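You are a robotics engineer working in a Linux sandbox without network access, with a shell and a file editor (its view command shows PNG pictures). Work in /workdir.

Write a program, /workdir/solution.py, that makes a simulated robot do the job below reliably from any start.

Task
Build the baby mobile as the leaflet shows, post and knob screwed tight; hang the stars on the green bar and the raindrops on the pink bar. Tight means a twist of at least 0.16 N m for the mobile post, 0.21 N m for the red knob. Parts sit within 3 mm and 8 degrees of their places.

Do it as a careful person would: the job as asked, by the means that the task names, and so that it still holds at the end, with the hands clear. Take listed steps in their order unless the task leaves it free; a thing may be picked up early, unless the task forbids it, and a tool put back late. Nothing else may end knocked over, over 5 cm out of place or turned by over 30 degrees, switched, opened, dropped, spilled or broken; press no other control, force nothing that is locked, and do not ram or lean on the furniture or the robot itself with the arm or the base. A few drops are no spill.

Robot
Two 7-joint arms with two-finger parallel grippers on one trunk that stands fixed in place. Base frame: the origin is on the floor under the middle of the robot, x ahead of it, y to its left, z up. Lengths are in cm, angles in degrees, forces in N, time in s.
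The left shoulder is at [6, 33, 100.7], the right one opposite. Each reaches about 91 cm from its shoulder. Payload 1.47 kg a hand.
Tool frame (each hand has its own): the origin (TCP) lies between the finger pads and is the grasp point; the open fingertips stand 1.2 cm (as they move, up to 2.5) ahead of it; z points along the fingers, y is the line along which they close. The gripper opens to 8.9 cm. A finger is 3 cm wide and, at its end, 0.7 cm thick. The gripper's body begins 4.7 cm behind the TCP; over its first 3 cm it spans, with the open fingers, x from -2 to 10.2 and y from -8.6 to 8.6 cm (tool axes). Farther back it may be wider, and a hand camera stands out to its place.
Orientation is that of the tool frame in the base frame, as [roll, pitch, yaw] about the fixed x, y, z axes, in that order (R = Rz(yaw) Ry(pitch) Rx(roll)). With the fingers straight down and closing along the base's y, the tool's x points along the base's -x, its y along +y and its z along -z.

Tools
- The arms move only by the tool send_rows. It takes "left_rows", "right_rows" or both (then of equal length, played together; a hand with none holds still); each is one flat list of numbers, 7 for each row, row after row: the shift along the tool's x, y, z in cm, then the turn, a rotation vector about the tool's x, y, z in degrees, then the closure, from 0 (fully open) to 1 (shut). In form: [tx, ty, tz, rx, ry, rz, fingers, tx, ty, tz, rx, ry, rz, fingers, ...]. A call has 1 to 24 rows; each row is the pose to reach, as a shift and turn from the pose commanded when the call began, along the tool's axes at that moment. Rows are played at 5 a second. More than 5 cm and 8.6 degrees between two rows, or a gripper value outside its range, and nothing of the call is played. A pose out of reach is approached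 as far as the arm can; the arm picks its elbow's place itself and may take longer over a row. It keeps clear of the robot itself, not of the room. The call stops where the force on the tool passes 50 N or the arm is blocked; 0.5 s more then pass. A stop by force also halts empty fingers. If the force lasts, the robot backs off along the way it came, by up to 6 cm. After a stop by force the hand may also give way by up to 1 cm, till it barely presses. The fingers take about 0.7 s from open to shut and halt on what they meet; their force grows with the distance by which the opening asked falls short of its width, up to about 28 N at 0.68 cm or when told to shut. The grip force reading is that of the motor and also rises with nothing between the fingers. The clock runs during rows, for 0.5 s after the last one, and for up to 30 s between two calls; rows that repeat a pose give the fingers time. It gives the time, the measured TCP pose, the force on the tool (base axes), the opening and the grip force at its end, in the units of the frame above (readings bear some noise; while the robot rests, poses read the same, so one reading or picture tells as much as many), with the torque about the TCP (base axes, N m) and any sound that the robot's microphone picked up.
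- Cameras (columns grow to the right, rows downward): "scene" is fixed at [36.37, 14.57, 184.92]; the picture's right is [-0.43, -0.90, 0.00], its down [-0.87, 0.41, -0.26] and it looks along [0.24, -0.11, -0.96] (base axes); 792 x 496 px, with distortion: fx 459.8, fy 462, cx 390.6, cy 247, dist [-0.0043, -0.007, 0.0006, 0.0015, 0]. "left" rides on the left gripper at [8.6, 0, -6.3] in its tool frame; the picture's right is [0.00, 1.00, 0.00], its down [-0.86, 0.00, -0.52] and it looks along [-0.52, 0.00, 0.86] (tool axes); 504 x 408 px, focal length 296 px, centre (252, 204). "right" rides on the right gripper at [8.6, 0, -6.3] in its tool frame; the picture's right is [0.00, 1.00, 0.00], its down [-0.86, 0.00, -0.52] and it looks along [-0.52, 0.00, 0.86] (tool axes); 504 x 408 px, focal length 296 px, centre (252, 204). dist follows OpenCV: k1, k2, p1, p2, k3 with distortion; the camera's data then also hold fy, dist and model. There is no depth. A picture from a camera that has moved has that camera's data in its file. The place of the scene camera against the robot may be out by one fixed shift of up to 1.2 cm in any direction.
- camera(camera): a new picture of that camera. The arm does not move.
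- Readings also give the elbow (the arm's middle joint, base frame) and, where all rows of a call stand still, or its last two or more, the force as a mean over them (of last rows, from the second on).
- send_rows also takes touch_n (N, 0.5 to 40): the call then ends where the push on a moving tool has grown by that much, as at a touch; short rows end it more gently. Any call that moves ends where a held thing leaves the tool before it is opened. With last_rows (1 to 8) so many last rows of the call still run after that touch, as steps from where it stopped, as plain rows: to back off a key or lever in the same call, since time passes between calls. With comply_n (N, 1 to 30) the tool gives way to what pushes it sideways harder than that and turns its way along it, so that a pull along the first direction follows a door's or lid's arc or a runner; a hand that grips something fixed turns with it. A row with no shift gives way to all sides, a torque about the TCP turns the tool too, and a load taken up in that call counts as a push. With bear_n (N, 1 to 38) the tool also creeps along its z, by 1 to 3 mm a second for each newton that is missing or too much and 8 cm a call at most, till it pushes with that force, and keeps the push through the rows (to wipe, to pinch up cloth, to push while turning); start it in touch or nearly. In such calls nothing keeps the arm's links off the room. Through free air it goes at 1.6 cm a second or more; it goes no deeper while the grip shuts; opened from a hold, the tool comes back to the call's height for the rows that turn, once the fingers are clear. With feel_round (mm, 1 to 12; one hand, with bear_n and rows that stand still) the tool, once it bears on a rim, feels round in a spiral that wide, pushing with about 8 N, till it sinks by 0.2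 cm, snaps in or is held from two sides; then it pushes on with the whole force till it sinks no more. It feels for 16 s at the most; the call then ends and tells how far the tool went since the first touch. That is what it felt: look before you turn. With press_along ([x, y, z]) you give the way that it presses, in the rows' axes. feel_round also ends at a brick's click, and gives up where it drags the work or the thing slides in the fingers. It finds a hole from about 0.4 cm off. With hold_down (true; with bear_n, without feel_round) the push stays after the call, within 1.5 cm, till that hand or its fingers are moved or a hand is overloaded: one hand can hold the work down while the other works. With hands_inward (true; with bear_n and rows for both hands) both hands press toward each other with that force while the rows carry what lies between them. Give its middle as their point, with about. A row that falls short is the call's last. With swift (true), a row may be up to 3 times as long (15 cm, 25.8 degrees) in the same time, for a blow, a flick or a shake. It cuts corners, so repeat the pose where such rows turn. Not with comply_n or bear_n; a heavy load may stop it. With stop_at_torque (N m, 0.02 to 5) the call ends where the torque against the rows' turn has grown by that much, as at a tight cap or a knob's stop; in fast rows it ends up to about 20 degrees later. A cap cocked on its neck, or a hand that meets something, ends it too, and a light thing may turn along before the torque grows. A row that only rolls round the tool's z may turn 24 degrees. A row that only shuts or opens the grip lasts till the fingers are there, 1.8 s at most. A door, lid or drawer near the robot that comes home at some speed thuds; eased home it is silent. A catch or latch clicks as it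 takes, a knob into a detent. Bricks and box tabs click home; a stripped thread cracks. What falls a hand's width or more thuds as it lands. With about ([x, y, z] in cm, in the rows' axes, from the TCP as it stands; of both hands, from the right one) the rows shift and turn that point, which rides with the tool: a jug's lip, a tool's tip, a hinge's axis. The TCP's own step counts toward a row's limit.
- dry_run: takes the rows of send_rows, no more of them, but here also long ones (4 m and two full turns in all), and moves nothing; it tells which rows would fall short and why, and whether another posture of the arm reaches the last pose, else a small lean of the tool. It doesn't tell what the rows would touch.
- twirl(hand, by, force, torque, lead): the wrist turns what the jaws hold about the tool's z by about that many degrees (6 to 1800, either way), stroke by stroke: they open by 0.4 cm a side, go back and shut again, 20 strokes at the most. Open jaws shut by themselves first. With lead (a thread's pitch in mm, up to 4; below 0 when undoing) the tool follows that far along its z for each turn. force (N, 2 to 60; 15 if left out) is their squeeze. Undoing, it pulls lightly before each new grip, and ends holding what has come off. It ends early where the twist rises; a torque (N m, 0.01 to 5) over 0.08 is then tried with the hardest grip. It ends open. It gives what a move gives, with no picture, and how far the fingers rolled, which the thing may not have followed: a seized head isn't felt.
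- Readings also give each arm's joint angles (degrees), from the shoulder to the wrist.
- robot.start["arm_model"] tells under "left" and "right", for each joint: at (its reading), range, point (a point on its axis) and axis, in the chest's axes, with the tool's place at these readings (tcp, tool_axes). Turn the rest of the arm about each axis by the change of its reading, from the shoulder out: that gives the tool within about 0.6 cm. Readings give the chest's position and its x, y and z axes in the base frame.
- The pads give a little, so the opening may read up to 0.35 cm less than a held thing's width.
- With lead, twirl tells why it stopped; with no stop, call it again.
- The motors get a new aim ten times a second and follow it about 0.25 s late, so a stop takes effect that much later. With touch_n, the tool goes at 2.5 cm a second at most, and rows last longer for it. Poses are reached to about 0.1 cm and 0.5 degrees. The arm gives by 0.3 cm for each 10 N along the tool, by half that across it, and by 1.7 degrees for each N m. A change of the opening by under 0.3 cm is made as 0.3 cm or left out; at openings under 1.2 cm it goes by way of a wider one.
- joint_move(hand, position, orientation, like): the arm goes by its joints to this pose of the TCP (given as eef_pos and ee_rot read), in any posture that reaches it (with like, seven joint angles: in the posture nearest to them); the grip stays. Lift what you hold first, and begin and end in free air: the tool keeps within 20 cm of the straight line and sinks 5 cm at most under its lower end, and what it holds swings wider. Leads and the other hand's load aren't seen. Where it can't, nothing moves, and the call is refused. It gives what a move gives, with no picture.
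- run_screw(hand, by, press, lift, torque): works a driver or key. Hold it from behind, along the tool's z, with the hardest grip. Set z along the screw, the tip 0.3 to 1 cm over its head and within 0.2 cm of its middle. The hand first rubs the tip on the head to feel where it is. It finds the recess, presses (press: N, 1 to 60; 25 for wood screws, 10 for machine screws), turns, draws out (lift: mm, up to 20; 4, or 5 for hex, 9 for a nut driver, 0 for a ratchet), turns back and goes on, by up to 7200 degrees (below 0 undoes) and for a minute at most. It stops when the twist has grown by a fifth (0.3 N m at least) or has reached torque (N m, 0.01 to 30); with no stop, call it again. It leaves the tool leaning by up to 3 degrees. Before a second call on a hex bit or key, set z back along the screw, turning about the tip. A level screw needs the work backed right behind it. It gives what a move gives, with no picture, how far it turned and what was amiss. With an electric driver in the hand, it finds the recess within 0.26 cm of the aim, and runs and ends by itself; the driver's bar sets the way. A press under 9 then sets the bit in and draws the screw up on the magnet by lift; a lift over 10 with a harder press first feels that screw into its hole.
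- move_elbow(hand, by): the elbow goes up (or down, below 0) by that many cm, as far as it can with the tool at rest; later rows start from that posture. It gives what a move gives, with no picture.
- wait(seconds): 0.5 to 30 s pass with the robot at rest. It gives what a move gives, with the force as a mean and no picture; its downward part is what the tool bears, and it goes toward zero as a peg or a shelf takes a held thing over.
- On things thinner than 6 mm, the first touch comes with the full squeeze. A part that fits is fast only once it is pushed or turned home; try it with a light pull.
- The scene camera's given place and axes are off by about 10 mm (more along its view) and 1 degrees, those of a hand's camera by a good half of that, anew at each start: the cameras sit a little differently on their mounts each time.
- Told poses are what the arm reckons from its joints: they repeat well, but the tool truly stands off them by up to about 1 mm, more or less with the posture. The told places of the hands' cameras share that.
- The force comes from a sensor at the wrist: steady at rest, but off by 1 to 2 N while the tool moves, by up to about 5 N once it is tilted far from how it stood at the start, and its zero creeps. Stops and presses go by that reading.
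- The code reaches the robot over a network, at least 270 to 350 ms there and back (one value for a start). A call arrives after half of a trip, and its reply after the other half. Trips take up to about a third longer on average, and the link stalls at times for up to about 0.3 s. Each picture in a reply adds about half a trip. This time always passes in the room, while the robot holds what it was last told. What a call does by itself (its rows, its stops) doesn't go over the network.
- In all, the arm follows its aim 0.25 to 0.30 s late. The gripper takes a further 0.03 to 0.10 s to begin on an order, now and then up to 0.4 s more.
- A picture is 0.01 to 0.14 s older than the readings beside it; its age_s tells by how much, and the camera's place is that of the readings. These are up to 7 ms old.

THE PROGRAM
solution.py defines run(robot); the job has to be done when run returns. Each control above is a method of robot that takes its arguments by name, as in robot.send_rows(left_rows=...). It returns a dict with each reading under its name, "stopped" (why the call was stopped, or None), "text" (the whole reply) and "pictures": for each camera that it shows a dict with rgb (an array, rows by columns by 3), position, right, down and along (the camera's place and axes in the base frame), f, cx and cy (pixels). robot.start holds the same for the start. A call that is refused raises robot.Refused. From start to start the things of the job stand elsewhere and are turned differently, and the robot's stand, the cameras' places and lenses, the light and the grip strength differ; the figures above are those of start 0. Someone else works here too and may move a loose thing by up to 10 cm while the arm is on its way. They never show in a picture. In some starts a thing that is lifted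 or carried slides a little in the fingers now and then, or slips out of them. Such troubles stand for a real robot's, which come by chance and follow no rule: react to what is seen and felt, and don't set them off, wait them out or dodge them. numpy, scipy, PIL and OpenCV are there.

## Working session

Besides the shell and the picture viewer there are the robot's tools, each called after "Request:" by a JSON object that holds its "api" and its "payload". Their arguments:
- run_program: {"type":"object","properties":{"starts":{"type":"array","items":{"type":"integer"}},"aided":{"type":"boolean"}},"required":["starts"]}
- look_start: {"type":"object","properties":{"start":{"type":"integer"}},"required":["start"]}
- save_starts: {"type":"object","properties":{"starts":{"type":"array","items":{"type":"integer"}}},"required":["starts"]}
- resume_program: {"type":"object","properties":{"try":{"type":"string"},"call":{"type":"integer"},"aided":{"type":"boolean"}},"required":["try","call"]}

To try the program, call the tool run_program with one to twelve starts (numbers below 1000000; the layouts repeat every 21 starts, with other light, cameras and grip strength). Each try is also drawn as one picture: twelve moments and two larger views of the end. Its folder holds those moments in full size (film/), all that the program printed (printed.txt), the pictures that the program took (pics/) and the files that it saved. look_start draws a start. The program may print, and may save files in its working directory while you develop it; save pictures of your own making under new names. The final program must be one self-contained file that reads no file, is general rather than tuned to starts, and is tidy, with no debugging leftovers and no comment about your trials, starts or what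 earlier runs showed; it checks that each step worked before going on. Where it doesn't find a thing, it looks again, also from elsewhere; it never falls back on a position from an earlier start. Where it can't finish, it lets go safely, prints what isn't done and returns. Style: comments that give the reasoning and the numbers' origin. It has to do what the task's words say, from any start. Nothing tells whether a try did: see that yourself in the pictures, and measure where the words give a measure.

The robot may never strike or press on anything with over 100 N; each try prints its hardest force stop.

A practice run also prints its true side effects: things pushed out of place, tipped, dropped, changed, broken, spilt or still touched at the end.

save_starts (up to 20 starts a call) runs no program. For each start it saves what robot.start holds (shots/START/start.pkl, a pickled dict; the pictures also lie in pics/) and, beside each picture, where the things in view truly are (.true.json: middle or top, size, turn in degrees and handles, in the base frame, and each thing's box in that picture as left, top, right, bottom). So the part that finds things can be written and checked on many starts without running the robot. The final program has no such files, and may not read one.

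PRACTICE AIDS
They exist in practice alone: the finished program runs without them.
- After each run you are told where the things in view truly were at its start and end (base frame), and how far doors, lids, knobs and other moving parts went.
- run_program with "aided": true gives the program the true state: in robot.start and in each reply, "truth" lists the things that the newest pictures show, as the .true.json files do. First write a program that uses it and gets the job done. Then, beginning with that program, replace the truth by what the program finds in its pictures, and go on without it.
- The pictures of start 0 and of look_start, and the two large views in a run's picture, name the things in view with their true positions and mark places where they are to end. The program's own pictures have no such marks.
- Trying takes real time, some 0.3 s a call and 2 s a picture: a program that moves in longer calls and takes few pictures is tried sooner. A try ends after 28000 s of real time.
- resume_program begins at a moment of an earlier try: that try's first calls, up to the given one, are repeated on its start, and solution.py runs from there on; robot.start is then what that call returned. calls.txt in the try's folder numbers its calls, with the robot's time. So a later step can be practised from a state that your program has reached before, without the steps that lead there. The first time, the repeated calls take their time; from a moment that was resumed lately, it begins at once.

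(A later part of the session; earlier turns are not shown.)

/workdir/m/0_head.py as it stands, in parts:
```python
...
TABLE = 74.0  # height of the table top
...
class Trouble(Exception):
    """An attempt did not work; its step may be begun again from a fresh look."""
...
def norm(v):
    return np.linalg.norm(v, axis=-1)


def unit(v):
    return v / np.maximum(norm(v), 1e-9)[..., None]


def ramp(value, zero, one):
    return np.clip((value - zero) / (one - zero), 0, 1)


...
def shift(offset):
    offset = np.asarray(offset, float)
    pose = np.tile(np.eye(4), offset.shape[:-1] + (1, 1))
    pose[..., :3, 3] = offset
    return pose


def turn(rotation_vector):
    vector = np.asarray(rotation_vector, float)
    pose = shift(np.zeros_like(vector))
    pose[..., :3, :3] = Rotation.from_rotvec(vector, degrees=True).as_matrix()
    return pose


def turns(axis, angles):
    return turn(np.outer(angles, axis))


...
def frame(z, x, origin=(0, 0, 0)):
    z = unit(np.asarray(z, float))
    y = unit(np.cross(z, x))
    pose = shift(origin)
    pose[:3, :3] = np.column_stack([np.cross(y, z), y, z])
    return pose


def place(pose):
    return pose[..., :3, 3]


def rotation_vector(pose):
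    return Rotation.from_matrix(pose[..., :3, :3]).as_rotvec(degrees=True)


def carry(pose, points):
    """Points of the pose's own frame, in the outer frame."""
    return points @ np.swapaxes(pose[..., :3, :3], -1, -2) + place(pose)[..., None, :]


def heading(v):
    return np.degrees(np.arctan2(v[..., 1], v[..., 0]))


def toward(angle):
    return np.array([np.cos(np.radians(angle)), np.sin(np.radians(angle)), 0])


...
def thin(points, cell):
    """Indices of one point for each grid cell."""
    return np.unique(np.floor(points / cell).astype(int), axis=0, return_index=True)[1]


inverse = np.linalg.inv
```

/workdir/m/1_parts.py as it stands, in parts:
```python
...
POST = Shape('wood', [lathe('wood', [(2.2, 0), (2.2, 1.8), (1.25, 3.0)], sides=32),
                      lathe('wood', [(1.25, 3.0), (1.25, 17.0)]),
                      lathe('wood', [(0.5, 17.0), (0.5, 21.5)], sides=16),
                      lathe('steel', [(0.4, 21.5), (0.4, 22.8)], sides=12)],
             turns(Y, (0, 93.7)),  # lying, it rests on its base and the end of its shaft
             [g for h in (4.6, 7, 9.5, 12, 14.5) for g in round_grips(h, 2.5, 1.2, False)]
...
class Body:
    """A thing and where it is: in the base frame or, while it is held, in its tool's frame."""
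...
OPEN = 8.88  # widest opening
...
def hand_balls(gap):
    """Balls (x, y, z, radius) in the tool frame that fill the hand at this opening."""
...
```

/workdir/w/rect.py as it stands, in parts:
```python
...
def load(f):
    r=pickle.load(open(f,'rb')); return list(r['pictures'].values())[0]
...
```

```bash
cd /workdir/m && cat > 3_arm.py <<'E'


# ---------------------------------------------------------------- arm kinematics

class Chain:
    """One arm's joints, in degrees, from the model that the robot gives at the start."""

    def __init__(self, start, side):
        model = start['arm_model'][side]
        chest, tool = shift(start['chest position']), shift(model['tcp'])
        chest[:3, :3] = np.transpose(start['chest axes'])
        tool[:3, :3] = np.transpose(model['tool_axes'])
        self.tool = chest @ frame(tool[:3, 2], tool[:3, 0], place(tool))
        self.at, self.range = np.array(model['at']), np.array(model['range'])
        self.points = carry(chest, np.array(model['point']))
        self.axes = unit(np.array(model['axis']) @ chest[:3, :3].T)
        # With all joints at zero the arm stands straight up in the x-z plane.
        upright, points, axes = (part[0] for part in self.forward(np.zeros((1, 7))))
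        self.shoulder = points[0]
        self.signs = np.sign(axes @ (Y + Z))
        links = np.diff(points[[0, 3, 4]], axis=0)
        self.lengths, self.slants = norm(links), np.arctan2(links[:, 0], links[:, 2])
        self.wrist_side, _, self.wrist_back = np.abs(place(upright) - points[4])

    def forward(self, joints):
        """Tool poses, joint points and joint axes for a stack of joint angles."""
        steps = turn(((joints - self.at)[..., None] * self.axes).reshape(-1, 3)).reshape(-1, 7, 4, 4)
        steps[..., :3, 3] = self.points - np.einsum('njab,jb->nja', steps[..., :3, :3], self.points)
        for j in range(1, 7):
            steps[:, j] = steps[:, j - 1] @ steps[:, j]
        points = np.einsum('njab,jb->nja', steps[..., :3, :3], self.points) + place(steps)
        return steps[:, 6] @ self.tool, points, np.einsum('njab,jb->nja', steps[..., :3, :3], self.axes)

    def solve(self, poses):
        """Elbow-up joint angles for a stack of tool poses, and their strain (inf: out of reach)."""
        up, down = self.branch(poses, 1), self.branch(poses, -1)
        better = down[1] < up[1]
        return np.where(better[:, None], down[0], up[0]), np.where(better, down[1], up[1])

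    def branch(self, poses, bend):
        """The wrist sits to the forearm's side of the tool's axis, so the two are found in turns."""
        along, (upper, fore) = poses[:, :3, 2], self.lengths
        back = place(poses) - self.wrist_back * along - self.shoulder
        forearm = unit(back) - 0.4 * Z
        for _ in range(6):
            side = -bend * unit(forearm - along * np.sum(forearm * along, 1, keepdims=True))
            wrist = back + self.wrist_side * side
            out, span = unit(wrist * (X + Y)), norm(wrist)
            elbow = np.arccos(np.clip((span ** 2 - upper ** 2 - fore ** 2) / (2 * upper * fore), -1, 1))
            lean = (np.arctan2(norm(wrist[:, :2]), wrist[:, 2])
                    - np.arctan2(fore * np.sin(elbow), upper + fore * np.cos(elbow)))
            dip = (lean + elbow - self.slants[1])[:, None]
            before, forearm = forearm, out * np.sin(dip) + Z * np.cos(dip)
        hinge = np.cross(along, side)

        def roll(a, b, axis):
            return np.arctan2(np.sum(np.cross(a, b) * axis, 1), np.sum(a * b, 1))

        joints = np.degrees(np.column_stack([
            np.arctan2(out[:, 1], out[:, 0]), lean - self.slants[0], 0 * lean,
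            elbow + self.slants[0] - self.slants[1], roll(np.cross(Z, out), hinge, forearm),
            roll(forearm, along, hinge), roll(-side, poses[:, :3, 0], along)])) * self.signs
        room = np.minimum(joints - self.range[:, 0], self.range[:, 1] - joints).min(1)
        elbow, wrist_turn, wrist_bend = np.degrees(elbow), np.abs(joints[:, 4]), np.abs(joints[:, 5])
        reached = (elbow > 12) & (room > 12) & (wrist_turn < 135) & (norm(forearm - before) < 0.02)
        # A straight elbow or wrist leaves the arm no way to make small corrections.
        strain = (2 * ramp(elbow, 40, 10) ** 2 + ramp(room, 40, 10) + ramp(wrist_bend, 35, 10)
                  + (wrist_turn / 110) ** 2 + (joints[:, 6] / 220) ** 2 + 0.5 * (bend < 0))
        return joints, np.where(reached, strain, np.inf)

    def follow(self, poses, joints):
        """The joint angles by which the robot will track these rows, or None if it cannot.

        Like its controller, this takes the least joint motion from each row to the next.
        """
        path = []
        for pose in poses:
            before = joints
            for _ in range(8):
                now, points, axes = (part[0] for part in self.forward(joints[None]))
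                error = np.r_[(place(pose) - place(now)) / 30,
                              np.radians(rotation_vector(pose @ inverse(now)))]
                if norm(error) < 2e-3:
                    break
                jacobian = np.vstack([np.cross(axes, place(now) - points).T / 30, axes.T])
                joints = joints + np.degrees(
                    jacobian.T @ np.linalg.solve(jacobian @ jacobian.T + 1e-3 * np.eye(6), error))
            room = np.minimum(joints - self.range[:, 0], self.range[:, 1] - joints).min()
            if norm(error) > 4e-3 or room < 2 or np.abs(joints - before).max() > 25:
                return None
            path.append(joints)
        return np.array(path)

    def links(self, joints):
        """Balls along the forearm and wrist, for a stack of joint angles."""
        points = self.forward(joints)[1]
        share = np.linspace(0, 1, 5)[:, None]
        return points[:, 3, None] * (1 - share) + points[:, 4, None] * share, np.full(5, 6.0)


def straight(start, goal, step=3.0, step_angle=7.0):
    """Rows along a straight line, with no more than these steps between them."""
    offset, vector = place(goal) - place(start), rotation_vector(goal @ inverse(start))
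    count = int(max(norm(offset) / step, norm(vector) / step_angle)) + 1
    share = np.arange(1, count + 1)[:, None] / count
    poses = turn(share * vector) @ start
    poses[:, :3, 3] = place(start) + share * offset
    return poses


class Room:
    """What must not be touched: the table's plane and the skins of the given bodies."""

    FAR = 4.0  # larger gaps are all as good

    def __init__(self, bodies):
        points = [carry(b.pose, b.shape.skin) for b in bodies] + [np.zeros((1, 3))]
        self.tree = cKDTree(np.vstack(points))

    def gap(self, centres, radii, table=True):
        """For each set of balls, its least distance from anything."""
        distance = self.tree.query(centres, distance_upper_bound=np.max(radii) + self.FAR)[0]
        if table:
            distance = np.minimum(distance, centres[..., 2] - TABLE)
        return np.minimum((distance - radii).min(-1), self.FAR)

    def hand_gap(self, poses, gap):
        balls = hand_balls(gap)
        return self.gap(carry(poses, balls[:, :3]), balls[:, 3])

    def body_gap(self, poses, shape, table=True):
        return self.gap(carry(poses, shape.skin[thin(shape.skin, 0.9)]), 0, table)


# ---------------------------------------------------------------- moving an arm

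class Arm:
    """Moves one arm and keeps its latest readings."""

    def __init__(self, robot, side):
        self.robot, self.side = robot, side
        self.chain = Chain(robot.start, side)
        self.outward = np.sign(self.chain.shoulder[1])
        self.mount = np.eye(4)  # the camera's true pose against its told one
        self.closure, self.held, self.parked = 0.0, None, False
        self.random = np.random.default_rng(0)
        self.read(robot.start)

    def read(self, reply):
        def reading(name):
            return np.array(reply[f'{self.side}_{name}'], float)

        self.pose = shift(reading('eef_pos'))
        self.pose[:3, :3] = Rotation.from_euler('xyz', reading('ee_rot'), degrees=True).as_matrix()
        self.joints, self.gap = reading('joint angles'), float(reading('finger_gap'))
        self.force, self.torque = reading('contact_force'), reading('torque')

    def send(self, poses, **options):
        """Plays the poses as rows; tells why it stopped, if it did.

        Rows count from the measured pose, so each call also makes up for the last one's error.
        """
        self.parked = False
        for first in range(0, len(poses), 24):
            steps = inverse(self.pose) @ np.array(poses[first:first + 24])
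            rows = np.c_[place(steps), rotation_vector(steps), np.full(len(steps), self.closure)]
            reply = self.robot.send_rows(**{self.side + '_rows': rows.ravel().tolist()}, **options)
            self.read(reply)
            if self.held and self.gap < 0.3:
                raise Trouble(f'the {self.held.name} slipped out of the fingers')
            if reply['stopped']:
                return reply['stopped']
        return None

    def play(self, poses):
        stopped = self.send(poses)
        if stopped or norm(place(self.pose) - place(poses[-1])) > 1.0:
            raise Trouble(f'the {self.side} arm did not arrive: {stopped or "out of reach"}')

    def line(self, goal, step=3.0, step_angle=7.0):
        self.play(straight(self.pose, goal, step, step_angle))

    def settle(self, goal):
        """Goes to a near pose as exactly as the readings can tell."""
        for _ in range(3):
            self.line(goal, 1.5, 5)
            if (norm(place(goal) - place(self.pose)) < 0.035
                    and norm(rotation_vector(goal @ inverse(self.pose))) < 0.16):
                break

    def feel(self, goal, step=0.2, force=3.0):
        """Goes slowly toward the goal; True if it touched something on the way."""
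        return bool(self.send(straight(self.pose, goal, step, 2), touch_n=force))

    def fingers(self, gap):
        self.closure = float(np.clip(1 - gap / OPEN, 0, 1))
        self.send([self.pose])

    def clearance(self, room, poses, joints):
        """The least distance of hand, forearm and load from anything, for each pose."""
        gaps = np.minimum(room.hand_gap(poses, self.gap), room.gap(*self.chain.links(joints)))
        if self.held:
            gaps = np.minimum(gaps, room.body_gap(poses @ self.held.pose, self.held.shape))
        # The arm's own column stands under its shoulder; the hand is about 12 cm in radius.
        return np.minimum(gaps, norm((place(poses) - self.chain.shoulder)[:, :2]) - 22)

    def rows_along(self, corners):
        """Evenly spaced rows, and their joint angles, along a polyline of joint angles."""
        joints = np.vstack([np.linspace(a, b, int(np.abs(b - a).max() / 2) + 2)
                            for a, b in zip(corners, corners[1:])])
        poses = self.chain.forward(joints)[0]
        steps = inverse(poses[:-1]) @ poses[1:]
        size = np.maximum(norm(place(steps)) / (3.0 if self.held else 4.0),
                          norm(rotation_vector(steps)) / 7.5)
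        length = np.r_[0, np.cumsum(size)]
        marks = np.linspace(0, length[-1], int(length[-1]) + 2)
        joints = np.column_stack([np.interp(marks, length, column) for column in joints.T])
        return self.chain.forward(joints)[0], joints

    def route(self, goal, room, hazard):
        """Rows to the goal that keep clear of the room, or None.

        It tries the straight way in joint space, then ever longer detours over two random corners.
        hazard(points) is the price of carrying the load along those points.
        """
        (end,), (strain,) = self.chain.solve(goal[None])
        if strain == np.inf:
            return None
        start, count = self.joints, 400
        share = self.random.choice((0, 0.15, 0.35), (count, 2, 1)) * [[1], [-1]] + [[0], [1]]
        detour = self.random.normal((0, -14, 0, 6, 0, 0, 0), (14, 14, 0, 18, 0, 10, 0), (count, 2, 7))
        detour[..., 5] -= detour[..., 1] + detour[..., 3]  # the wrist keeps the tool's pitch
        detour *= np.linspace(0, 1.5, count)[:, None, None]
        middle = np.clip(start + share * (end - start) + detour, *(self.chain.range + (8, -8)).T)
        corners = np.concatenate([np.tile(start, (count, 1, 1)), middle, np.tile(end, (count, 1, 1))], 1)
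        halves = np.concatenate([corners, (corners[:, 1:] + corners[:, :-1]) / 2], 1)
        points = place(self.chain.forward(halves[:, [0, 4, 1, 5, 2, 6, 3]].reshape(-1, 7))[0])
        points = points.reshape(count, 7, 3)
        price = norm(np.diff(points, axis=1)).sum(1) + 0.1 * norm(np.diff(corners, axis=1)).sum(1)
        if self.held:
            price += hazard(points)
        at_ends = self.clearance(room, np.array([self.pose, goal]), np.array([start, end]))
        for margin in (2.5, 1.2):  # the arm cuts corners by about 1 cm
            for way in corners[np.argsort(price)]:
                poses, joints = self.rows_along(way)
                poses[-1] = goal
                gone = np.r_[0, np.cumsum(norm(np.diff(place(poses), axis=0)))]
                need = np.minimum(margin, np.minimum(at_ends[0] + gone / 8,
                                                     at_ends[1] + (gone[-1] - gone) / 8) - 0.25)
                if (self.clearance(room, poses, joints) < need).any():
                    continue
                joints = self.chain.follow(poses, start)
                if joints is not None and room.gap(*self.chain.links(joints)).min() > 0.5:
                    return poses[1:]
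        return None

    def reset_posture(self, goal):
        """Takes the elbow-up posture that all plans assume; rows slowly drift away from it."""
        joints = self.chain.solve(goal[None])[0][0]
        angles = Rotation.from_matrix(goal[:3, :3]).as_euler('xyz', degrees=True)
        self.read(self.robot.joint_move(hand=self.side, position=place(goal).tolist(),
                                        orientation=angles.tolist(), like=joints.tolist()))

    @property
    def parking(self):
        """Beside the work, high over the table, the camera facing away from the robot."""
        return frame(-Z, X + 0.4 * self.outward * Y, self.chain.shoulder + (27, 12 * self.outward, 3))
E
cd /workdir; cat > /tmp/t.py <<'E'
import time,pickle
exec(open('m/0_head.py').read()+open('m/1_parts.py').read()+open('m/3_arm.py').read())
np.set_printoptions(precision=2,suppress=True,linewidth=150)
class R: start=pickle.load(open('shots/20/start.pkl','rb'))
for side in('left','right'):
    a=Arm(R,side); c=a.chain; print(c.signs,c.lengths,np.degrees(c.slants),c.wrist_side,c.wrist_back)
    print(c.forward(a.joints[None])[0][0]-a.pose)
    rng=np.random.default_rng(0); N=20000
    q=rng.uniform((-60,-20,0,35,-120,-80,-160),(60,70,0,150,120,140,160),(N,7))
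    T=c.forward(q)[0]
    t=time.time(); j,s=c.solve(T); print('t',time.time()-t,'ok',np.isfinite(s).mean())
    ok=np.isfinite(s); T2=c.forward(j[ok])[0]
    print(np.percentile(norm(place(T2)-place(T[ok])),[50,99,100]),np.percentile(norm(rotation_vector(T2@inverse(T[ok]))),[50,99,100]))
    for lo in range(-80,140,20): m=(q[:,5]>lo)&(q[:,5]<lo+20); print(lo,round(ok[m].mean(),2),end='; ')
    print(c.solve(a.parking[None]))
    a.joints=c.solve(a.parking[None])[0][0]; a.pose=a.parking
    room=Room([Body('p',POST,shift([60,15*a.outward,74]))])
    t=time.time(); r=a.route(frame(-Z,Y,(62,0,85)),room,None); print(time.time()-t); print(place(r))
E
python3 /tmp/t.py
```

```text
[-1.  1. -1.  1. -1.  1. -1.] [29.76 35.12] [ 10.14 -12.77] 7.6057386516175 24.67946991266774
[[ 0.   -0.   -0.   -0.02]
 [-0.   -0.   -0.    0.02]
 [ 0.   -0.    0.   -0.06]
 [ 0.    0.    0.    0.  ]]
t 0.061289310455322266 ok 0.8573
[0.01 0.37 0.52] [0.02 0.93 1.15]
-80 0.99; -60 0.99; -40 0.93; -20 0.2; 0 0.4; 20 0.94; 40 0.99; 60 1.0; 80 1.0; 100 1.0; 120 0.99; (array([[-23.96, -36.39,   0.  , 137.55,  -0.  ,  78.84,  -2.16]]), array([0.]))
0.17342710494995117
[[ 35.98  42.57 103.87]
 [ 38.65  39.79 103.93]
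 [ 40.97  36.7  103.89]
 [ 42.93  33.37 103.75]
 [ 45.71  30.78 104.3 ]
 [ 48.34  27.97 104.59]
 [ 50.69  24.91 104.61]
 [ 52.74  21.64 104.38]
 [ 54.48  18.23 103.92]
 [ 55.88  14.69 103.25]
 [ 56.93  11.07 102.4 ]
 [ 57.64   7.42 101.38]
 [ 58.02   3.76 100.21]
 [ 58.06   0.12  98.91]
 [ 58.9   -1.09  96.09]
 [ 60.13  -0.87  92.44]
 [ 61.17  -0.51  88.74]
 [ 62.     0.    85.  ]]
[1. 1. 1. 1. 1. 1. 1.] [29.76 35.12] [ 10.15 -12.76] 7.592740496447426 24.684412369560448
[[ 0.    0.    0.    0.01]
 [ 0.   -0.    0.   -0.04]
 [-0.    0.    0.   -0.01]
 [ 0.    0.    0.    0.  ]]
t 0.061429738998413086 ok 0.85785
[0.01 0.38 0.51] [0.02 0.94 1.15]
-80 1.0; -60 1.0; -40 0.93; -20 0.21; 0 0.41; 20 0.94; 40 0.99; 60 1.0; 80 1.0; 100 1.0; 120 0.99; (array([[-23.96, -36.37,  -0.  , 137.53,   0.  ,  78.84,  -2.16]]), array([0.]))
0.02144169807434082
[[ 34.99 -43.2  103.94]
 [ 36.9  -41.15 104.11]
 [ 38.68 -38.86 104.19]
 [ 41.45 -37.15 104.25]
 [ 44.44 -35.32 104.1 ]
 [ 47.35 -33.17 103.7 ]
 [ 50.12 -30.7  103.05]
 [ 52.69 -27.93 102.15]
 [ 54.98 -24.95 101.04]
 [ 56.95 -21.83  99.75]
 [ 58.6  -18.59  98.29]
 [ 59.92 -15.28  96.68]
 [ 60.92 -11.91  94.95]
 [ 61.62  -8.75  92.78]
 [ 62.04  -5.77  90.27]
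 [ 62.17  -2.85  87.68]
 [ 62.     0.    85.  ]]
```

```bash
cd /workdir; cat > w/e2.py <<'E'

import pickle
np.set_printoptions(precision=2,suppress=True,linewidth=150)
def snap(robot,arm,name,cam=None):
    cam=cam or arm.side
    rep=robot.camera(camera=cam); p=rep['pictures'][cam]
    C=shift(p['position']); C[:3,:3]=np.column_stack([p['right'],p['down'],p['along']])
    M=inverse(arm.pose)@C
    if cam!='scene': print(name,place(M),np.round(M[:3,2],4).tolist(),arm.joints)
    pickle.dump(dict(pic=p,truth=rep['truth'],tool=arm.pose,gap=arm.gap,side=arm.side,cam=cam),open(name+'.pkl','wb'))
    return rep
def run(robot):
    arms=[Arm(robot,s) for s in('left','right')]
    pickle.dump(robot.start,open('start.pkl','wb'))
    for a in arms:
        a.reset_posture(a.parking); print(a.side,a.joints,place(a.pose))
    T=snap(robot,arms[0],'scene','scene')['truth']
    P=np.array([t['centre'] for t in T if 'leaf' not in t['name']])
    room=Room([])
    for a in arms:
        d=norm((P-a.chain.shoulder)[:,:2]); c=P[np.argsort(d)[:6]].mean(0)
        o=(c-a.chain.shoulder)*(X+Y); az=heading(o)
        k=0
        for (r,daz,z,rolls) in ((min(norm(o),60),0,97,(-150,-50,50,150)),(min(norm(o),60),-12*a.outward,86,(140,45,-45,-140))):
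            p=a.chain.shoulder*(X+Y)+r*toward(az+daz)+Z*z
            for i,ro in enumerate(rolls):
                g=frame(-Z,toward(az+daz+ro),p)
                if i==0: a.play(a.route(g,room,None))
                else: a.play([a.pose@turn(Z*t) for t in np.linspace(0,rolls[i-1]-ro,6)[1:]])
                snap(robot,a,f'{a.side}{k}'); k+=1
        a.play(a.route(a.parking,room,None)); print(a.joints)
    print(robot.wait(seconds=0.5)['t'])
E
cat m/0_head.py m/1_parts.py m/3_arm.py w/e2.py > solution.py
```

```text
(no output)
```

Request:
{"api": "run_program", "payload": {"starts": [0,3,10,13,41,6], "aided": true}}

```text
start 0: the program ran to its end; ended at 66 s after 40 calls; force stops 0; side effects: none; picture: runs/014_start0/film.png
truly, at the start (base frame, cm): mobile foot middle [58.6, 2.3, 75.9], turned 176.0 degrees; mobile drum middle [71.7, 17.8, 75.5], turned -98.0 degrees; green cross bar middle [54.0, 29.3, 74.8], turned -88.0 degrees; pink cross bar middle [60.5, 26.8, 74.8], turned 86.0 degrees; wooden star middle [58.9, -13.0, 74.8], turned -85.0 degrees; wooden star middle [76.2, -25.4, 74.8], turned -123.0 degrees; wooden raindrop middle [59.2, -24.9, 74.8], turned -118.0 degrees; wooden raindrop middle [79.2, -13.8, 74.8], turned -83.0 degrees; mobile post middle [69.1, 28.0, 76.1], turned 175.0 degrees; red knob middle [73.4, 2.8, 75.4], turned 120.0 degrees
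truly, at the end (base frame, cm): mobile foot middle [58.6, 2.3, 75.9], turned 176.0 degrees; mobile drum middle [71.7, 17.8, 75.5], turned -98.0 degrees; green cross bar middle [54.0, 29.3, 74.8], turned -88.0 degrees; pink cross bar middle [60.5, 26.8, 74.8], turned 86.0 degrees; wooden star middle [58.9, -13.0, 74.8], turned -85.0 degrees; wooden star middle [76.2, -25.4, 74.8], turned -123.0 degrees; wooden raindrop middle [59.2, -24.9, 74.8], turned -118.0 degrees; wooden raindrop middle [79.2, -13.8, 74.8], turned -83.0 degrees; mobile post middle [69.1, 28.0, 76.1], turned 175.0 degrees; red knob middle [73.4, 2.8, 75.4], turned 120.0 degrees
left [-24.6 -36.5   0.5 137.6   0.3  78.8  -2.1] [ 33.02  44.95 103.67]
right [-24.3 -36.4   0.1 137.5   0.2  78.9  -2.3] [ 33.   -45.05 103.72]
left0 [ 8.73 -0.05 -6.41] [-0.5187, -0.0007, 0.8549] [   8.5   24.    11.6   85.2   -5.2   71.7 -146.9]
left1 [ 8.56  0.06 -6.39] [-0.5164, -0.0019, 0.8563] [ 18.4  23.4  -1.1  85.7   0.6  71.  -50.2]
left2 [ 8.6  -0.04 -6.4 ] [-0.5151, 0.0001, 0.8571] [ 28.6  23.9 -13.9  85.6   6.   71.4  46.5]
left3 [ 8.75 -0.02 -6.4 ] [-0.5181, 0.0008, 0.8553] [ 41.6  26.  -30.7  85.7  13.6  72.  141.7]
left4 [ 8.63 -0.12 -6.33] [-0.5194, -0.0009, 0.8546] [ 48.   30.7 -22.3  95.5  13.2  56.7 131.8]
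left5 [ 8.56 -0.09 -6.36] [-0.5164, 0.002, 0.8563] [33.5 29.  -4.9 95.7  3.1 55.5 42.7]
left6 [ 8.53  0.01 -6.39] [-0.5163, 0.0012, 0.8564] [ 20.3  29.3  11.1  95.9  -6.5  55.6 -41.2]
left7 [ 8.71  0.02 -6.39] [-0.5177, 0.0007, 0.8555] [   8.    31.4   26.    95.4  -15.8   57.  -130.5]
[-23.1 -36.3  -0.5 137.3  -0.4  79.1  -1.4]
right0 [ 8.66  0.08 -6.32] [-0.5197, -0.0, 0.8543] [ -2.7  28.6  29.   81.5 -14.1  73.7 158.3]
right1 [ 8.68  0.11 -6.4 ] [-0.515, -0.002, 0.8573] [-13.6  32.4  44.8  81.9 -23.1  75.1  63.3]
right2 [ 8.6   0.05 -6.38] [-0.5172, -0.0012, 0.8559] [-23.1  40.7  62.6  80.5 -36.3  80.3 -29.7]
right3 [ 8.62  0.01 -6.38] [-0.5183, -0.0021, 0.8552] [ -28.2   51.1   77.6   79.4  -49.5   87.1 -123.6]
right4 [ 8.6  -0.05 -6.39] [-0.5191, 0.0015, 0.8547] [ -17.1   57.    71.2   88.6  -55.2   75.4 -109.5]
right5 [ 8.58  0.   -6.41] [-0.517, 0.0028, 0.8559] [-12.1  48.   59.5  89.7 -44.   68.4 -18.9]
right6 [ 8.67  0.03 -6.43] [-0.5154, -0.0006, 0.857] [ -3.6  39.8  44.7  91.  -30.7  62.2  64.1]
right7 [ 8.68 -0.05 -6.39] [-0.5166, -0.001, 0.8562] [  9.3  34.1  26.9  91.7 -17.3  58.6 151.2]
[-20.8 -36.5  -2.4 137.6  -1.4  78.6  -0.9]
66.2

start 3: the program ran to its end; ended at 66 s after 40 calls; force stops 0; side effects: none; picture: runs/014_start3/film.png
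truly, at the start (base frame, cm): mobile foot middle [62.2, -7.1, 75.9], turned -156.0 degrees; mobile drum middle [85.5, 25.6, 75.5], turned 71.0 degrees; green cross bar middle [53.8, 23.6, 74.8], turned 78.0 degrees; pink cross bar middle [73.7, 33.9, 74.8], turned -95.0 degrees; wooden star middle [58.8, -22.9, 74.8], turned -70.0 degrees; wooden star middle [70.3, -30.0, 74.8], turned -90.0 degrees; wooden raindrop middle [70.7, -38.9, 74.8], turned -75.0 degrees; wooden raindrop middle [71.8, -21.7, 74.8], turned -87.0 degrees; mobile post middle [87.1, -0.1, 75.6], turned 26.0 degrees; red knob middle [69.4, 7.5, 75.4], turned 142.0 degrees; leaflet middle [88.7, -41.4, 87.3], turned -91.0 degrees
truly, at the end (base frame, cm): mobile foot middle [62.2, -7.1, 75.9], turned -156.0 degrees; mobile drum middle [85.5, 25.6, 75.5], turned 71.0 degrees; green cross bar middle [53.8, 23.6, 74.8], turned 78.0 degrees; pink cross bar middle [73.7, 33.9, 74.8], turned -95.0 degrees; wooden star middle [58.8, -22.9, 74.8], turned -70.0 degrees; wooden star middle [70.3, -30.0, 74.8], turned -90.0 degrees; wooden raindrop middle [70.7, -38.9, 74.8], turned -75.0 degrees; wooden raindrop middle [71.8, -21.7, 74.8], turned -87.0 degrees; mobile post middle [87.1, -0.1, 75.6], turned 26.0 degrees; red knob middle [69.4, 7.5, 75.4], turned 142.0 degrees
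left [-23.7 -36.5  -0.2 137.6  -0.1  78.9  -2. ] [ 32.97  44.99 103.74]
right [-24.7 -36.5   0.4 137.7   0.4  78.7  -2.4] [ 32.97 -45.04 103.68]
left0 [ 8.56 -0.03 -6.36] [-0.517, -0.0006, 0.8559] [   9.9   26.1   13.6   82.2   -6.    72.2 -146.2]
left1 [ 8.64 -0.05 -6.36] [-0.5166, -0.0012, 0.8562] [ 20.4  25.5   0.1  82.4  -0.1  71.9 -49.5]
left2 [ 8.7   0.08 -6.41] [-0.5174, -0.0029, 0.8558] [ 30.7  26.1 -13.4  82.3   6.2  72.3  46.6]
left3 [ 8.6   0.08 -6.39] [-0.5168, -0.0019, 0.8561] [ 43.1  28.7 -30.2  81.7  14.6  73.5 141.7]
left4 [ 8.64  0.09 -6.36] [-0.5179, -0.0008, 0.8554] [ 50.4  32.6 -21.9  92.6  13.5  57.4 131.5]
left5 [ 8.72 -0.01 -6.39] [-0.5176, 0.0016, 0.8557] [36.2 30.7 -4.4 93.1  2.5 56.1 43.2]
left6 [ 8.64 -0.07 -6.39] [-0.5176, 0.0017, 0.8556] [ 22.7  31.1  12.   93.2  -7.4  56.1 -40.8]
left7 [ 8.54 -0.03 -6.32] [-0.5148, 0.0029, 0.8573] [  10.7   33.3   27.1   93.   -17.1   57.5 -129.8]
[-21.9 -36.7  -1.8 137.9  -0.8  78.5  -1.5]
right0 [ 8.61  0.03 -6.38] [-0.5178, 0.0012, 0.8555] [ -3.1  27.6  25.7  82.4 -12.3  72.9 157.6]
right1 [ 8.54 -0.03 -6.33] [-0.5184, -0.0001, 0.8551] [-16.   32.5  44.3  81.4 -22.7  75.6  63.1]
right2 [ 8.63  0.05 -6.35] [-0.5156, -0.0029, 0.8569] [-25.6  40.2  61.7  80.7 -35.4  80.  -30.1]
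right3 [ 8.68  0.09 -6.38] [-0.5179, -0.0012, 0.8554] [ -30.7   49.9   76.1   79.6  -48.1   86.3 -124.3]
right4 [ 8.64 -0.01 -6.37] [-0.5176, 0.0018, 0.8557] [ -19.5   56.2   70.2   88.6  -54.2   74.7 -109.9]
right5 [ 8.68 -0.07 -6.39] [-0.5173, 0.0012, 0.8557] [-14.1  46.7  57.6  90.  -42.   67.3 -20.1]
right6 [ 8.63  0.05 -6.37] [-0.518, -0.0017, 0.8555] [ -5.3  39.1  43.2  91.2 -29.5  61.8  63.1]
right7 [ 8.57  0.02 -6.35] [-0.5163, 0.0036, 0.8565] [  7.3  33.8  26.   91.8 -16.7  58.5 151. ]
[-21.3 -36.1  -2.3 137.5  -1.1  78.4  -1.6]
66.1

start 10: the program ran to its end; ended at 64 s after 38 calls; force stops 0; side effects: none; picture: runs/014_start10/film.png
truly, at the start (base frame, cm): mobile foot middle [56.0, 33.2, 75.9], turned -139.0 degrees; mobile drum middle [49.1, 50.2, 75.5], turned 175.0 degrees; green cross bar middle [32.3, 43.7, 74.8], turned -44.0 degrees; pink cross bar middle [31.0, 52.5, 74.8], turned -44.0 degrees; wooden star middle [59.7, 18.1, 74.8], turned -49.0 degrees; wooden star middle [82.2, 18.2, 74.8], turned -19.0 degrees; wooden raindrop middle [70.2, 8.2, 74.8], turned -48.0 degrees; wooden raindrop middle [76.6, 30.5, 74.8], turned -44.0 degrees; mobile post middle [63.1, 58.4, 75.6], turned -7.0 degrees; red knob middle [37.4, 59.1, 75.4], turned -72.0 degrees
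truly, at the end (base frame, cm): mobile foot middle [56.0, 33.2, 75.9], turned -139.0 degrees; mobile drum middle [49.1, 50.2, 75.5], turned 175.0 degrees; green cross bar middle [32.3, 43.7, 74.8], turned -44.0 degrees; pink cross bar middle [31.0, 52.5, 74.8], turned -44.0 degrees; wooden star middle [59.7, 18.1, 74.8], turned -49.0 degrees; wooden star middle [82.2, 18.2, 74.8], turned -19.0 degrees; wooden raindrop middle [70.2, 8.2, 74.8], turned -48.0 degrees; wooden raindrop middle [76.6, 30.5, 74.8], turned -44.0 degrees; mobile post middle [63.1, 58.4, 75.6], turned -7.0 degrees; red knob middle [37.4, 59.1, 75.4], turned -72.0 degrees
left [-24.5 -36.2   0.5 137.5   0.2  78.9  -2.4] [ 33.    44.97 103.67]
right [-25.2 -36.6   0.9 137.7   0.5  78.8  -2.6] [ 32.95 -45.02 103.7 ]
left0 [ 8.58 -0.05 -6.4 ] [-0.5179, 0.0015, 0.8554] [  10.2  -15.7  -22.7  131.4   -7.    63.  -144.1]
left1 [ 8.67 -0.05 -6.38] [-0.5178, -0.0018, 0.8555] [ -1.9 -14.6 -11.6 131.3  -3.4  62.9 -46.8]
left2 [ 8.66  0.12 -6.35] [-0.5173, -0.0044, 0.8558] [-13.1 -14.4  -1.2 131.5  -0.4  62.6  50.8]
left3 [ 8.55  0.12 -6.44] [-0.5163, -0.0025, 0.8564] [-24.2 -14.6   9.1 131.5   2.6  62.7 148.2]
left4 [ 8.6   0.1  -6.38] [-0.5182, -0.0014, 0.8553] [-17.1  -5.   14.8 141.6   1.9  43.5 138.2]
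left5 [ 8.7   0.   -6.37] [-0.5177, 0.0007, 0.8556] [-11.8  -4.8   9.5 141.3   1.1  43.7  43.6]
left6 [ 8.68 -0.06 -6.38] [-0.5179, 0.0009, 0.8554] [ -7.1  -4.7   4.7 141.3   0.6  43.6 -46. ]
left7 [ 8.55 -0.08 -6.39] [-0.5165, 0.0027, 0.8563] [  -2.2   -4.8   -0.1  141.5   -0.2   43.4 -140.4]
[-38.5 -37.4  10.6 137.7   6.8  79.3  -9.2]
right0 [ 8.88 -0.05 -6.25] [-0.5195, -0.0025, 0.8544] [ 16.2  34.5  49.9  81.  -26.2  76.6 165.4]
right1 [ 8.84  0.02 -6.19] [-0.5172, -0.0021, 0.8558] [  7.4  43.6  67.5  80.2 -39.9  81.9  72. ]
right2 [ 8.93  0.03 -6.21] [-0.518, -0.003, 0.8554] [  4.   53.8  81.1  78.8 -52.5  89.4 -22.4]
right3 [ 8.88  0.09 -6.17] [-0.517, -0.0024, 0.856] [   3.4   62.1   90.9   78.   -62.6   96.2 -118.8]
right4 [ 8.85  0.01 -6.24] [-0.5175, 0.0011, 0.8557] [  13.1   69.5   84.4   87.3  -69.3   86.  -104.8]
right5 [ 8.9   0.02 -6.24] [-0.5154, 0.0014, 0.8569] [ 14.2  62.3  76.8  88.  -61.4  79.6 -11.9]
right6 [ 8.86 -0.11 -6.19] [-0.5183, 0.001, 0.8552] [ 17.1  53.7  67.1  88.9 -51.3  72.7  74.1]
right7 [ 8.78 -0.03 -6.24] [-0.5184, 0.0014, 0.8551] [ 23.9  44.4  53.3  90.1 -38.3  65.5 162.8]
[-40.6 -37.5  12.3 137.8   7.8  79.  -10.7]
64.2

start 13: the program ran to its end; ended at 69 s after 40 calls; force stops 0; side effects: none; picture: runs/014_start13/film.png
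truly, at the start (base frame, cm): mobile foot middle [63.3, -14.4, 75.9], turned 73.0 degrees; mobile drum middle [72.0, 17.5, 75.5], turned -160.0 degrees; green cross bar middle [53.6, 12.9, 74.8], turned -85.0 degrees; pink cross bar middle [62.9, 12.1, 74.8], turned -83.0 degrees; wooden star middle [58.5, -31.9, 74.8], turned -60.0 degrees; wooden star middle [71.6, -42.5, 74.8], turned -115.0 degrees; wooden raindrop middle [57.0, -47.5, 74.8], turned -100.0 degrees; wooden raindrop middle [71.9, -30.3, 74.8], turned -111.0 degrees; mobile post middle [86.9, -13.7, 75.6], turned -153.0 degrees; red knob middle [82.7, -1.8, 75.4], turned -42.0 degrees
truly, at the end (base frame, cm): mobile foot middle [63.3, -14.4, 75.9], turned 73.0 degrees; mobile drum middle [72.0, 17.5, 75.5], turned -160.0 degrees; green cross bar middle [53.6, 12.9, 74.8], turned -85.0 degrees; pink cross bar middle [62.9, 12.1, 74.8], turned -83.0 degrees; wooden star middle [58.5, -31.9, 74.8], turned -60.0 degrees; wooden star middle [71.6, -42.5, 74.8], turned -115.0 degrees; wooden raindrop middle [57.0, -47.5, 74.8], turned -100.0 degrees; wooden raindrop middle [71.9, -30.3, 74.8], turned -111.0 degrees; mobile post middle [86.9, -13.7, 75.6], turned -153.0 degrees; red knob middle [82.7, -1.8, 75.4], turned -42.0 degrees
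left [-23.9 -36.3  -0.1 137.4  -0.1  79.   -2.1] [ 32.98  45.04 103.73]
right [-25.4 -36.5   1.1 137.6   0.7  78.8  -2.8] [ 32.97 -44.95 103.67]
left0 [ 8.66  0.1  -6.4 ] [-0.5179, -0.0002, 0.8555] [  15.8   26.4   18.2   82.5   -8.5   72.3 -144.8]
left1 [ 8.62  0.07 -6.42] [-0.5163, -0.0045, 0.8564] [ 26.3  25.6   4.5  82.4  -2.2  72.1 -48.2]
left2 [ 8.61 -0.01 -6.37] [-0.5157, -0.0019, 0.8567] [36.6 25.7 -8.9 82.5  3.9 72.1 47.7]
left3 [ 8.69  0.09 -6.36] [-0.5184, -0.0004, 0.8552] [ 49.1  27.4 -25.3  82.4  11.5  72.6 143.2]
left4 [ 8.66 -0.07 -6.31] [-0.5189, -0.0019, 0.8548] [ 55.6  31.9 -17.3  92.5  10.8  57.1 133.2]
left5 [ 8.7  -0.11 -6.38] [-0.5173, 0.0013, 0.8557] [41.7 30.8  0.  92.6 -0.1 56.6 45.1]
left6 [ 8.6  -0.06 -6.35] [-0.5161, 0.0015, 0.8566] [ 28.4  31.9  16.4  92.6 -10.3  57.  -38.9]
left7 [ 8.57  0.03 -6.37] [-0.5174, 0.0013, 0.8557] [  16.2   34.8   31.9   92.4  -20.7   58.6 -127.5]
[-21.6 -36.4  -1.6 137.4  -1.2  79.   -0.8]
right0 [ 8.61  0.01 -6.3 ] [-0.5177, 0.0033, 0.8556] [-14.3  21.4  26.3  90.9 -10.1  70.  156.8]
right1 [ 8.53  0.   -6.38] [-0.5165, -0.0018, 0.8563] [-26.3  24.5  41.7  90.7 -17.   71.2  60.7]
right2 [ 8.57  0.04 -6.35] [-0.5171, -0.0009, 0.8559] [-38.7  32.4  60.7  89.8 -29.1  74.9 -31.9]
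right3 [ 8.67 -0.03 -6.26] [-0.5176, -0.0031, 0.8557] [ -45.9   43.7   76.6   88.7  -42.9   81.5 -124.3]
right4 [ 8.7   0.01 -6.37] [-0.5182, 0.0014, 0.8553] [ -32.8   50.8   69.9   97.2  -50.8   70.2 -109.1]
right5 [ 8.6  -0.05 -6.36] [-0.5176, 0.0037, 0.8555] [-25.4  39.8  55.7  98.6 -36.4  62.  -21.7]
right6 [ 8.58  0.03 -6.42] [-0.5165, 0.002, 0.8563] [-14.1  32.   39.9 100.  -24.1  57.   61.1]
right7 [ 8.61  0.   -6.35] [-0.5137, -0.001, 0.858] [ -0.5  27.5  22.9 100.7 -12.4  54.4 148.6]
[-18.6 -36.5  -3.9 137.3  -2.5  78.9   0.3]
69.2

start 41: the program ran to its end; ended at 68 s after 40 calls; force stops 0; side effects: none; picture: runs/014_start41/film.png
truly, at the start (base frame, cm): mobile foot middle [67.3, -0.8, 75.9], turned -72.0 degrees; mobile drum middle [82.4, 13.1, 75.5], turned -160.0 degrees; green cross bar middle [54.0, 26.0, 74.8], turned -90.0 degrees; pink cross bar middle [61.8, 33.8, 74.8], turned 83.0 degrees; wooden star middle [58.1, -17.3, 74.8], turned -84.0 degrees; wooden star middle [71.6, -27.7, 74.8], turned -98.0 degrees; wooden raindrop middle [58.1, -27.7, 74.8], turned -95.0 degrees; wooden raindrop middle [70.6, -17.5, 74.8], turned -81.0 degrees; mobile post middle [51.2, 7.7, 75.6], turned 96.0 degrees; red knob middle [72.6, 24.2, 75.4], turned 80.0 degrees; leaflet middle [95.9, -27.0, 87.3], turned -90.0 degrees
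truly, at the end (base frame, cm): mobile foot middle [67.3, -0.8, 75.9], turned -72.0 degrees; mobile drum middle [82.4, 13.1, 75.5], turned -160.0 degrees; green cross bar middle [54.0, 26.0, 74.8], turned -90.0 degrees; pink cross bar middle [61.8, 33.8, 74.8], turned 83.0 degrees; wooden star middle [58.1, -17.3, 74.8], turned -84.0 degrees; wooden star middle [71.6, -27.7, 74.8], turned -98.0 degrees; wooden raindrop middle [58.1, -27.7, 74.8], turned -95.0 degrees; wooden raindrop middle [70.6, -17.5, 74.8], turned -81.0 degrees; mobile post middle [51.2, 7.7, 75.6], turned 96.0 degrees; red knob middle [72.6, 24.2, 75.4], turned 80.0 degrees
left [-23.4 -36.5  -0.5 137.6  -0.1  78.8  -1.7] [ 32.98  44.96 103.7 ]
right [-24.2 -36.3   0.1 137.4   0.2  79.   -2.5] [ 32.98 -45.03 103.71]
left0 [ 8.55 -0.01 -6.37] [-0.5191, -0.0003, 0.8547] [  10.9   22.7   12.3   87.3   -5.    70.4 -146.8]
left1 [ 8.66  0.01 -6.38] [-0.5174, -0.0041, 0.8557] [ 20.9  22.5  -0.1  86.9   0.   70.6 -49.7]
left2 [ 8.69  0.06 -6.38] [-0.5155, -0.0018, 0.8569] [ 30.7  22.9 -12.5  86.9   5.3  70.8  46.8]
left3 [ 8.51  0.   -6.32] [-0.5179, -0.0011, 0.8554] [ 41.2  24.2 -25.8  87.   10.9  71.1 143.6]
left4 [ 8.56  0.02 -6.37] [-0.5184, 0.0015, 0.8551] [ 49.3  29.8 -19.8  96.5  11.6  55.9 132.4]
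left5 [ 8.69  0.04 -6.33] [-0.5168, 0.0009, 0.8561] [35.1 28.3 -2.7 96.8  1.4 55.1 43.5]
left6 [ 8.62 -0.11 -6.31] [-0.5171, 0.0015, 0.8559] [ 21.8  28.9  13.1  96.8  -7.7  55.2 -40.6]
left7 [ 8.54 -0.09 -6.34] [-0.5181, 0.0029, 0.8552] [   9.6   31.4   28.    96.1  -17.    57.  -129.8]
[-23.4 -36.5  -0.4 137.5  -0.3  78.8  -1.8]
right0 [ 8.61  0.01 -6.38] [-0.5185, -0.0008, 0.8551] [ -2.7  28.4  28.5  81.7 -14.   73.4 158.5]
right1 [ 8.6  -0.05 -6.39] [-0.5153, -0.0025, 0.857] [-13.5  32.6  44.3  81.2 -23.2  75.5  63.6]
right2 [ 8.63  0.09 -6.33] [-0.5174, -0.0025, 0.8558] [-23.7  40.4  62.6  80.9 -36.   79.7 -29.6]
right3 [ 8.58 -0.04 -6.35] [-0.518, -0.0019, 0.8553] [ -28.3   50.9   77.4   79.2  -49.5   87.1 -123.5]
right4 [ 8.59 -0.01 -6.37] [-0.5188, 0.002, 0.8549] [ -17.7   57.    71.4   88.9  -55.3   75.  -109.2]
right5 [ 8.67 -0.03 -6.39] [-0.5161, 0.0014, 0.8565] [-12.5  47.7  59.2  89.8 -43.3  68.1 -19.4]
right6 [ 8.61  0.02 -6.4 ] [-0.5165, -0.0006, 0.8563] [ -3.7  39.5  44.4  91.3 -30.6  61.9  63.8]
right7 [ 8.56 -0.02 -6.38] [-0.518, 0.0008, 0.8553] [  8.6  34.   27.3  92.  -17.2  58.4 150.9]
[-20.6 -36.7  -2.4 137.6  -1.6  78.9  -0.6]
67.8

start 6: the program ran to its end; ended at 68 s after 40 calls; force stops 0; side effects: none; picture: runs/014_start6/film.png
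truly, at the start (base frame, cm): mobile foot middle [69.2, -2.8, 75.9], turned -11.0 degrees; mobile drum middle [77.5, 31.0, 75.5], turned -174.0 degrees; green cross bar middle [57.5, 37.3, 74.8], turned 49.0 degrees; pink cross bar middle [87.5, 12.8, 74.8], turned -78.0 degrees; wooden star middle [56.7, -17.2, 74.8], turned -74.0 degrees; wooden star middle [76.2, -25.4, 74.8], turned -86.0 degrees; wooden raindrop middle [63.5, -34.1, 74.8], turned -87.0 degrees; wooden raindrop middle [73.5, -16.3, 74.8], turned -89.0 degrees; mobile post middle [67.8, 17.8, 75.6], turned 153.0 degrees; red knob middle [54.7, 0.1, 75.4], turned -149.0 degrees; leaflet middle [99.9, -28.6, 87.3], turned -108.0 degrees
truly, at the end (base frame, cm): mobile foot middle [69.2, -2.8, 75.9], turned -11.0 degrees; mobile drum middle [77.5, 31.0, 75.5], turned -174.0 degrees; green cross bar middle [57.5, 37.3, 74.8], turned 49.0 degrees; pink cross bar middle [87.5, 12.8, 74.8], turned -78.0 degrees; wooden star middle [56.7, -17.2, 74.8], turned -74.0 degrees; wooden star middle [76.2, -25.4, 74.8], turned -86.0 degrees; wooden raindrop middle [63.5, -34.1, 74.8], turned -87.0 degrees; wooden raindrop middle [73.5, -16.3, 74.8], turned -89.0 degrees; mobile post middle [67.8, 17.8, 75.6], turned 153.0 degrees; red knob middle [54.7, 0.1, 75.4], turned -149.0 degrees
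left [-24.1 -36.4   0.  137.5   0.3  78.9  -2.3] [ 33.    44.96 103.72]
right [-24.3 -36.5   0.3 137.7   0.2  78.8  -2.1] [ 32.98 -44.95 103.7 ]
left0 [ 8.72 -0.1  -6.36] [-0.5167, -0.001, 0.8562] [   9.9   26.4   14.2   81.9   -6.2   72.7 -146.6]
left1 [ 8.77  0.11 -6.38] [-0.5176, -0.0032, 0.8557] [ 20.2  25.5   0.6  82.5   0.   71.8 -49.8]
left2 [ 8.66  0.09 -6.34] [-0.5164, -0.0039, 0.8563] [ 30.6  26.  -12.8  82.4   6.2  72.1  46.3]
left3 [ 8.61 -0.03 -6.37] [-0.5168, -0.0028, 0.8561] [ 43.1  28.2 -29.7  82.2  14.4  73.2 141.3]
left4 [ 8.67 -0.02 -6.32] [-0.5155, -0.0015, 0.8569] [ 50.2  33.  -21.5  92.   13.4  57.7 131.8]
left5 [ 8.66  0.06 -6.35] [-0.5174, 0.0004, 0.8557] [36.1 31.2 -4.  92.2  2.3 56.9 43.4]
left6 [ 8.76  0.08 -6.27] [-0.5206, -0.0001, 0.8538] [ 24.5  31.4  10.1  92.4  -6.2  56.7 -41.4]
left7 [ 8.76 -0.11 -6.31] [-0.5153, 0.0024, 0.8569] [  10.8   34.    27.5   92.1  -18.    58.3 -129.2]
[-22.2 -36.2  -1.3 137.3  -0.7  79.   -1.3]
right0 [ 8.57 -0.01 -6.36] [-0.5177, 0.0003, 0.8555] [ -5.2  27.9  27.9  82.3 -13.4  73.1 157.6]
right1 [ 8.66  0.01 -6.39] [-0.5177, -0.0007, 0.8556] [-15.5  32.2  43.3  81.5 -22.1  75.4  62.9]
right2 [ 8.66  0.05 -6.45] [-0.5156, -0.0031, 0.8568] [-25.3  39.2  60.3  81.2 -34.2  78.9 -30.5]
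right3 [ 8.58  0.04 -6.33] [-0.5148, -0.0026, 0.8573] [ -31.    50.4   76.7   79.5  -48.5   86.5 -124.1]
right4 [ 8.58 -0.02 -6.41] [-0.5156, 0.0016, 0.8569] [ -19.7   56.4   70.4   88.6  -54.4   75.  -109.5]
right5 [ 8.64  0.01 -6.4 ] [-0.5164, 0.0013, 0.8564] [-14.1  47.1  57.9  89.6 -42.1  67.9 -20.1]
right6 [ 8.66 -0.08 -6.35] [-0.5185, 0.0007, 0.8551] [ -5.1  39.   42.8  91.1 -29.1  61.9  63.1]
right7 [ 8.59  0.   -6.32] [-0.5173, 0.0027, 0.8558] [  8.2  33.4  24.6  92.  -15.6  58.2 150.1]
[-20.7 -36.3  -2.3 137.5  -1.6  78.8  -0.8]
68.0
```

```bash
cd /workdir; cat > w/e3.py <<'E'

np.set_printoptions(precision=3,suppress=True,linewidth=170)
def cam(robot,a):
    p=robot.camera(camera=a.side)['pictures'][a.side]
    C=shift(p['position']); C[:3,:3]=np.column_stack([p['right'],p['down'],p['along']]); return C
def run(robot):
    a=Arm(robot,'right'); a.reset_posture(a.parking); room=Room([])
    g=frame(-Z,toward(-100),(60,-10,90))
    a.play(a.route(g,room,None)); print(a.joints,place(a.pose))
    r=robot.move_elbow(hand='right',by=15); a.read(r); print(a.joints,place(a.pose),r['t'],r['text'].split('\n')[-1])
    for k in range(3):
        a.read(robot.wait(seconds=0.5)); C=cam(robot,a); print('rest',place(a.pose),place(C),place(inverse(a.pose)@C))
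    for k in range(8):
        r=robot.send_rows(right_rows=[0,0,0,0,0,0,0]); a.read(r); C=cam(robot,a); print('still',place(a.pose),place(C),place(inverse(a.pose)@C))
    for k in range(10):
        r=robot.send_rows(right_rows=[0,0,-0.5*(-1)**k,0,0,0,0]); a.read(r); p=place(a.pose).copy(); C=cam(robot,a); a.read(robot.wait(seconds=0.5)); print('step',p,place(a.pose),place(C),place(inverse(a.pose)@C),r['right_ee_rot'],C[:3,2])
    for k in range(4):
        r=robot.send_rows(right_rows=[0,3*(-1)**k,0,0,0,0,0,0,6*(-1)**k,0,0,0,0,0]); a.read(r); p=place(a.pose).copy(); C=cam(robot,a); a.read(robot.wait(seconds=0.5)); print('big',p,place(a.pose),place(C),place(inverse(a.pose)@C),r['right_ee_rot'],C[:3,2])
    a.play([a.pose@turn(Z*t) for t in np.linspace(0,-200,11)[1:]]); print(a.joints)
    r=robot.move_elbow(hand='right',by=15); a.read(r); print(a.joints,place(a.pose),r['t'],r['text'].split('\n')[-1])
    a.play(a.route(a.parking,room,None)); print(a.joints)
    r=robot.move_elbow(hand='right',by=15); a.read(r); print(a.joints,place(a.pose),r['t'],r['text'].split('\n')[-1])
E
cat m/0_head.py m/1_parts.py m/3_arm.py w/e3.py > solution.py
```

```text
(no output)
```

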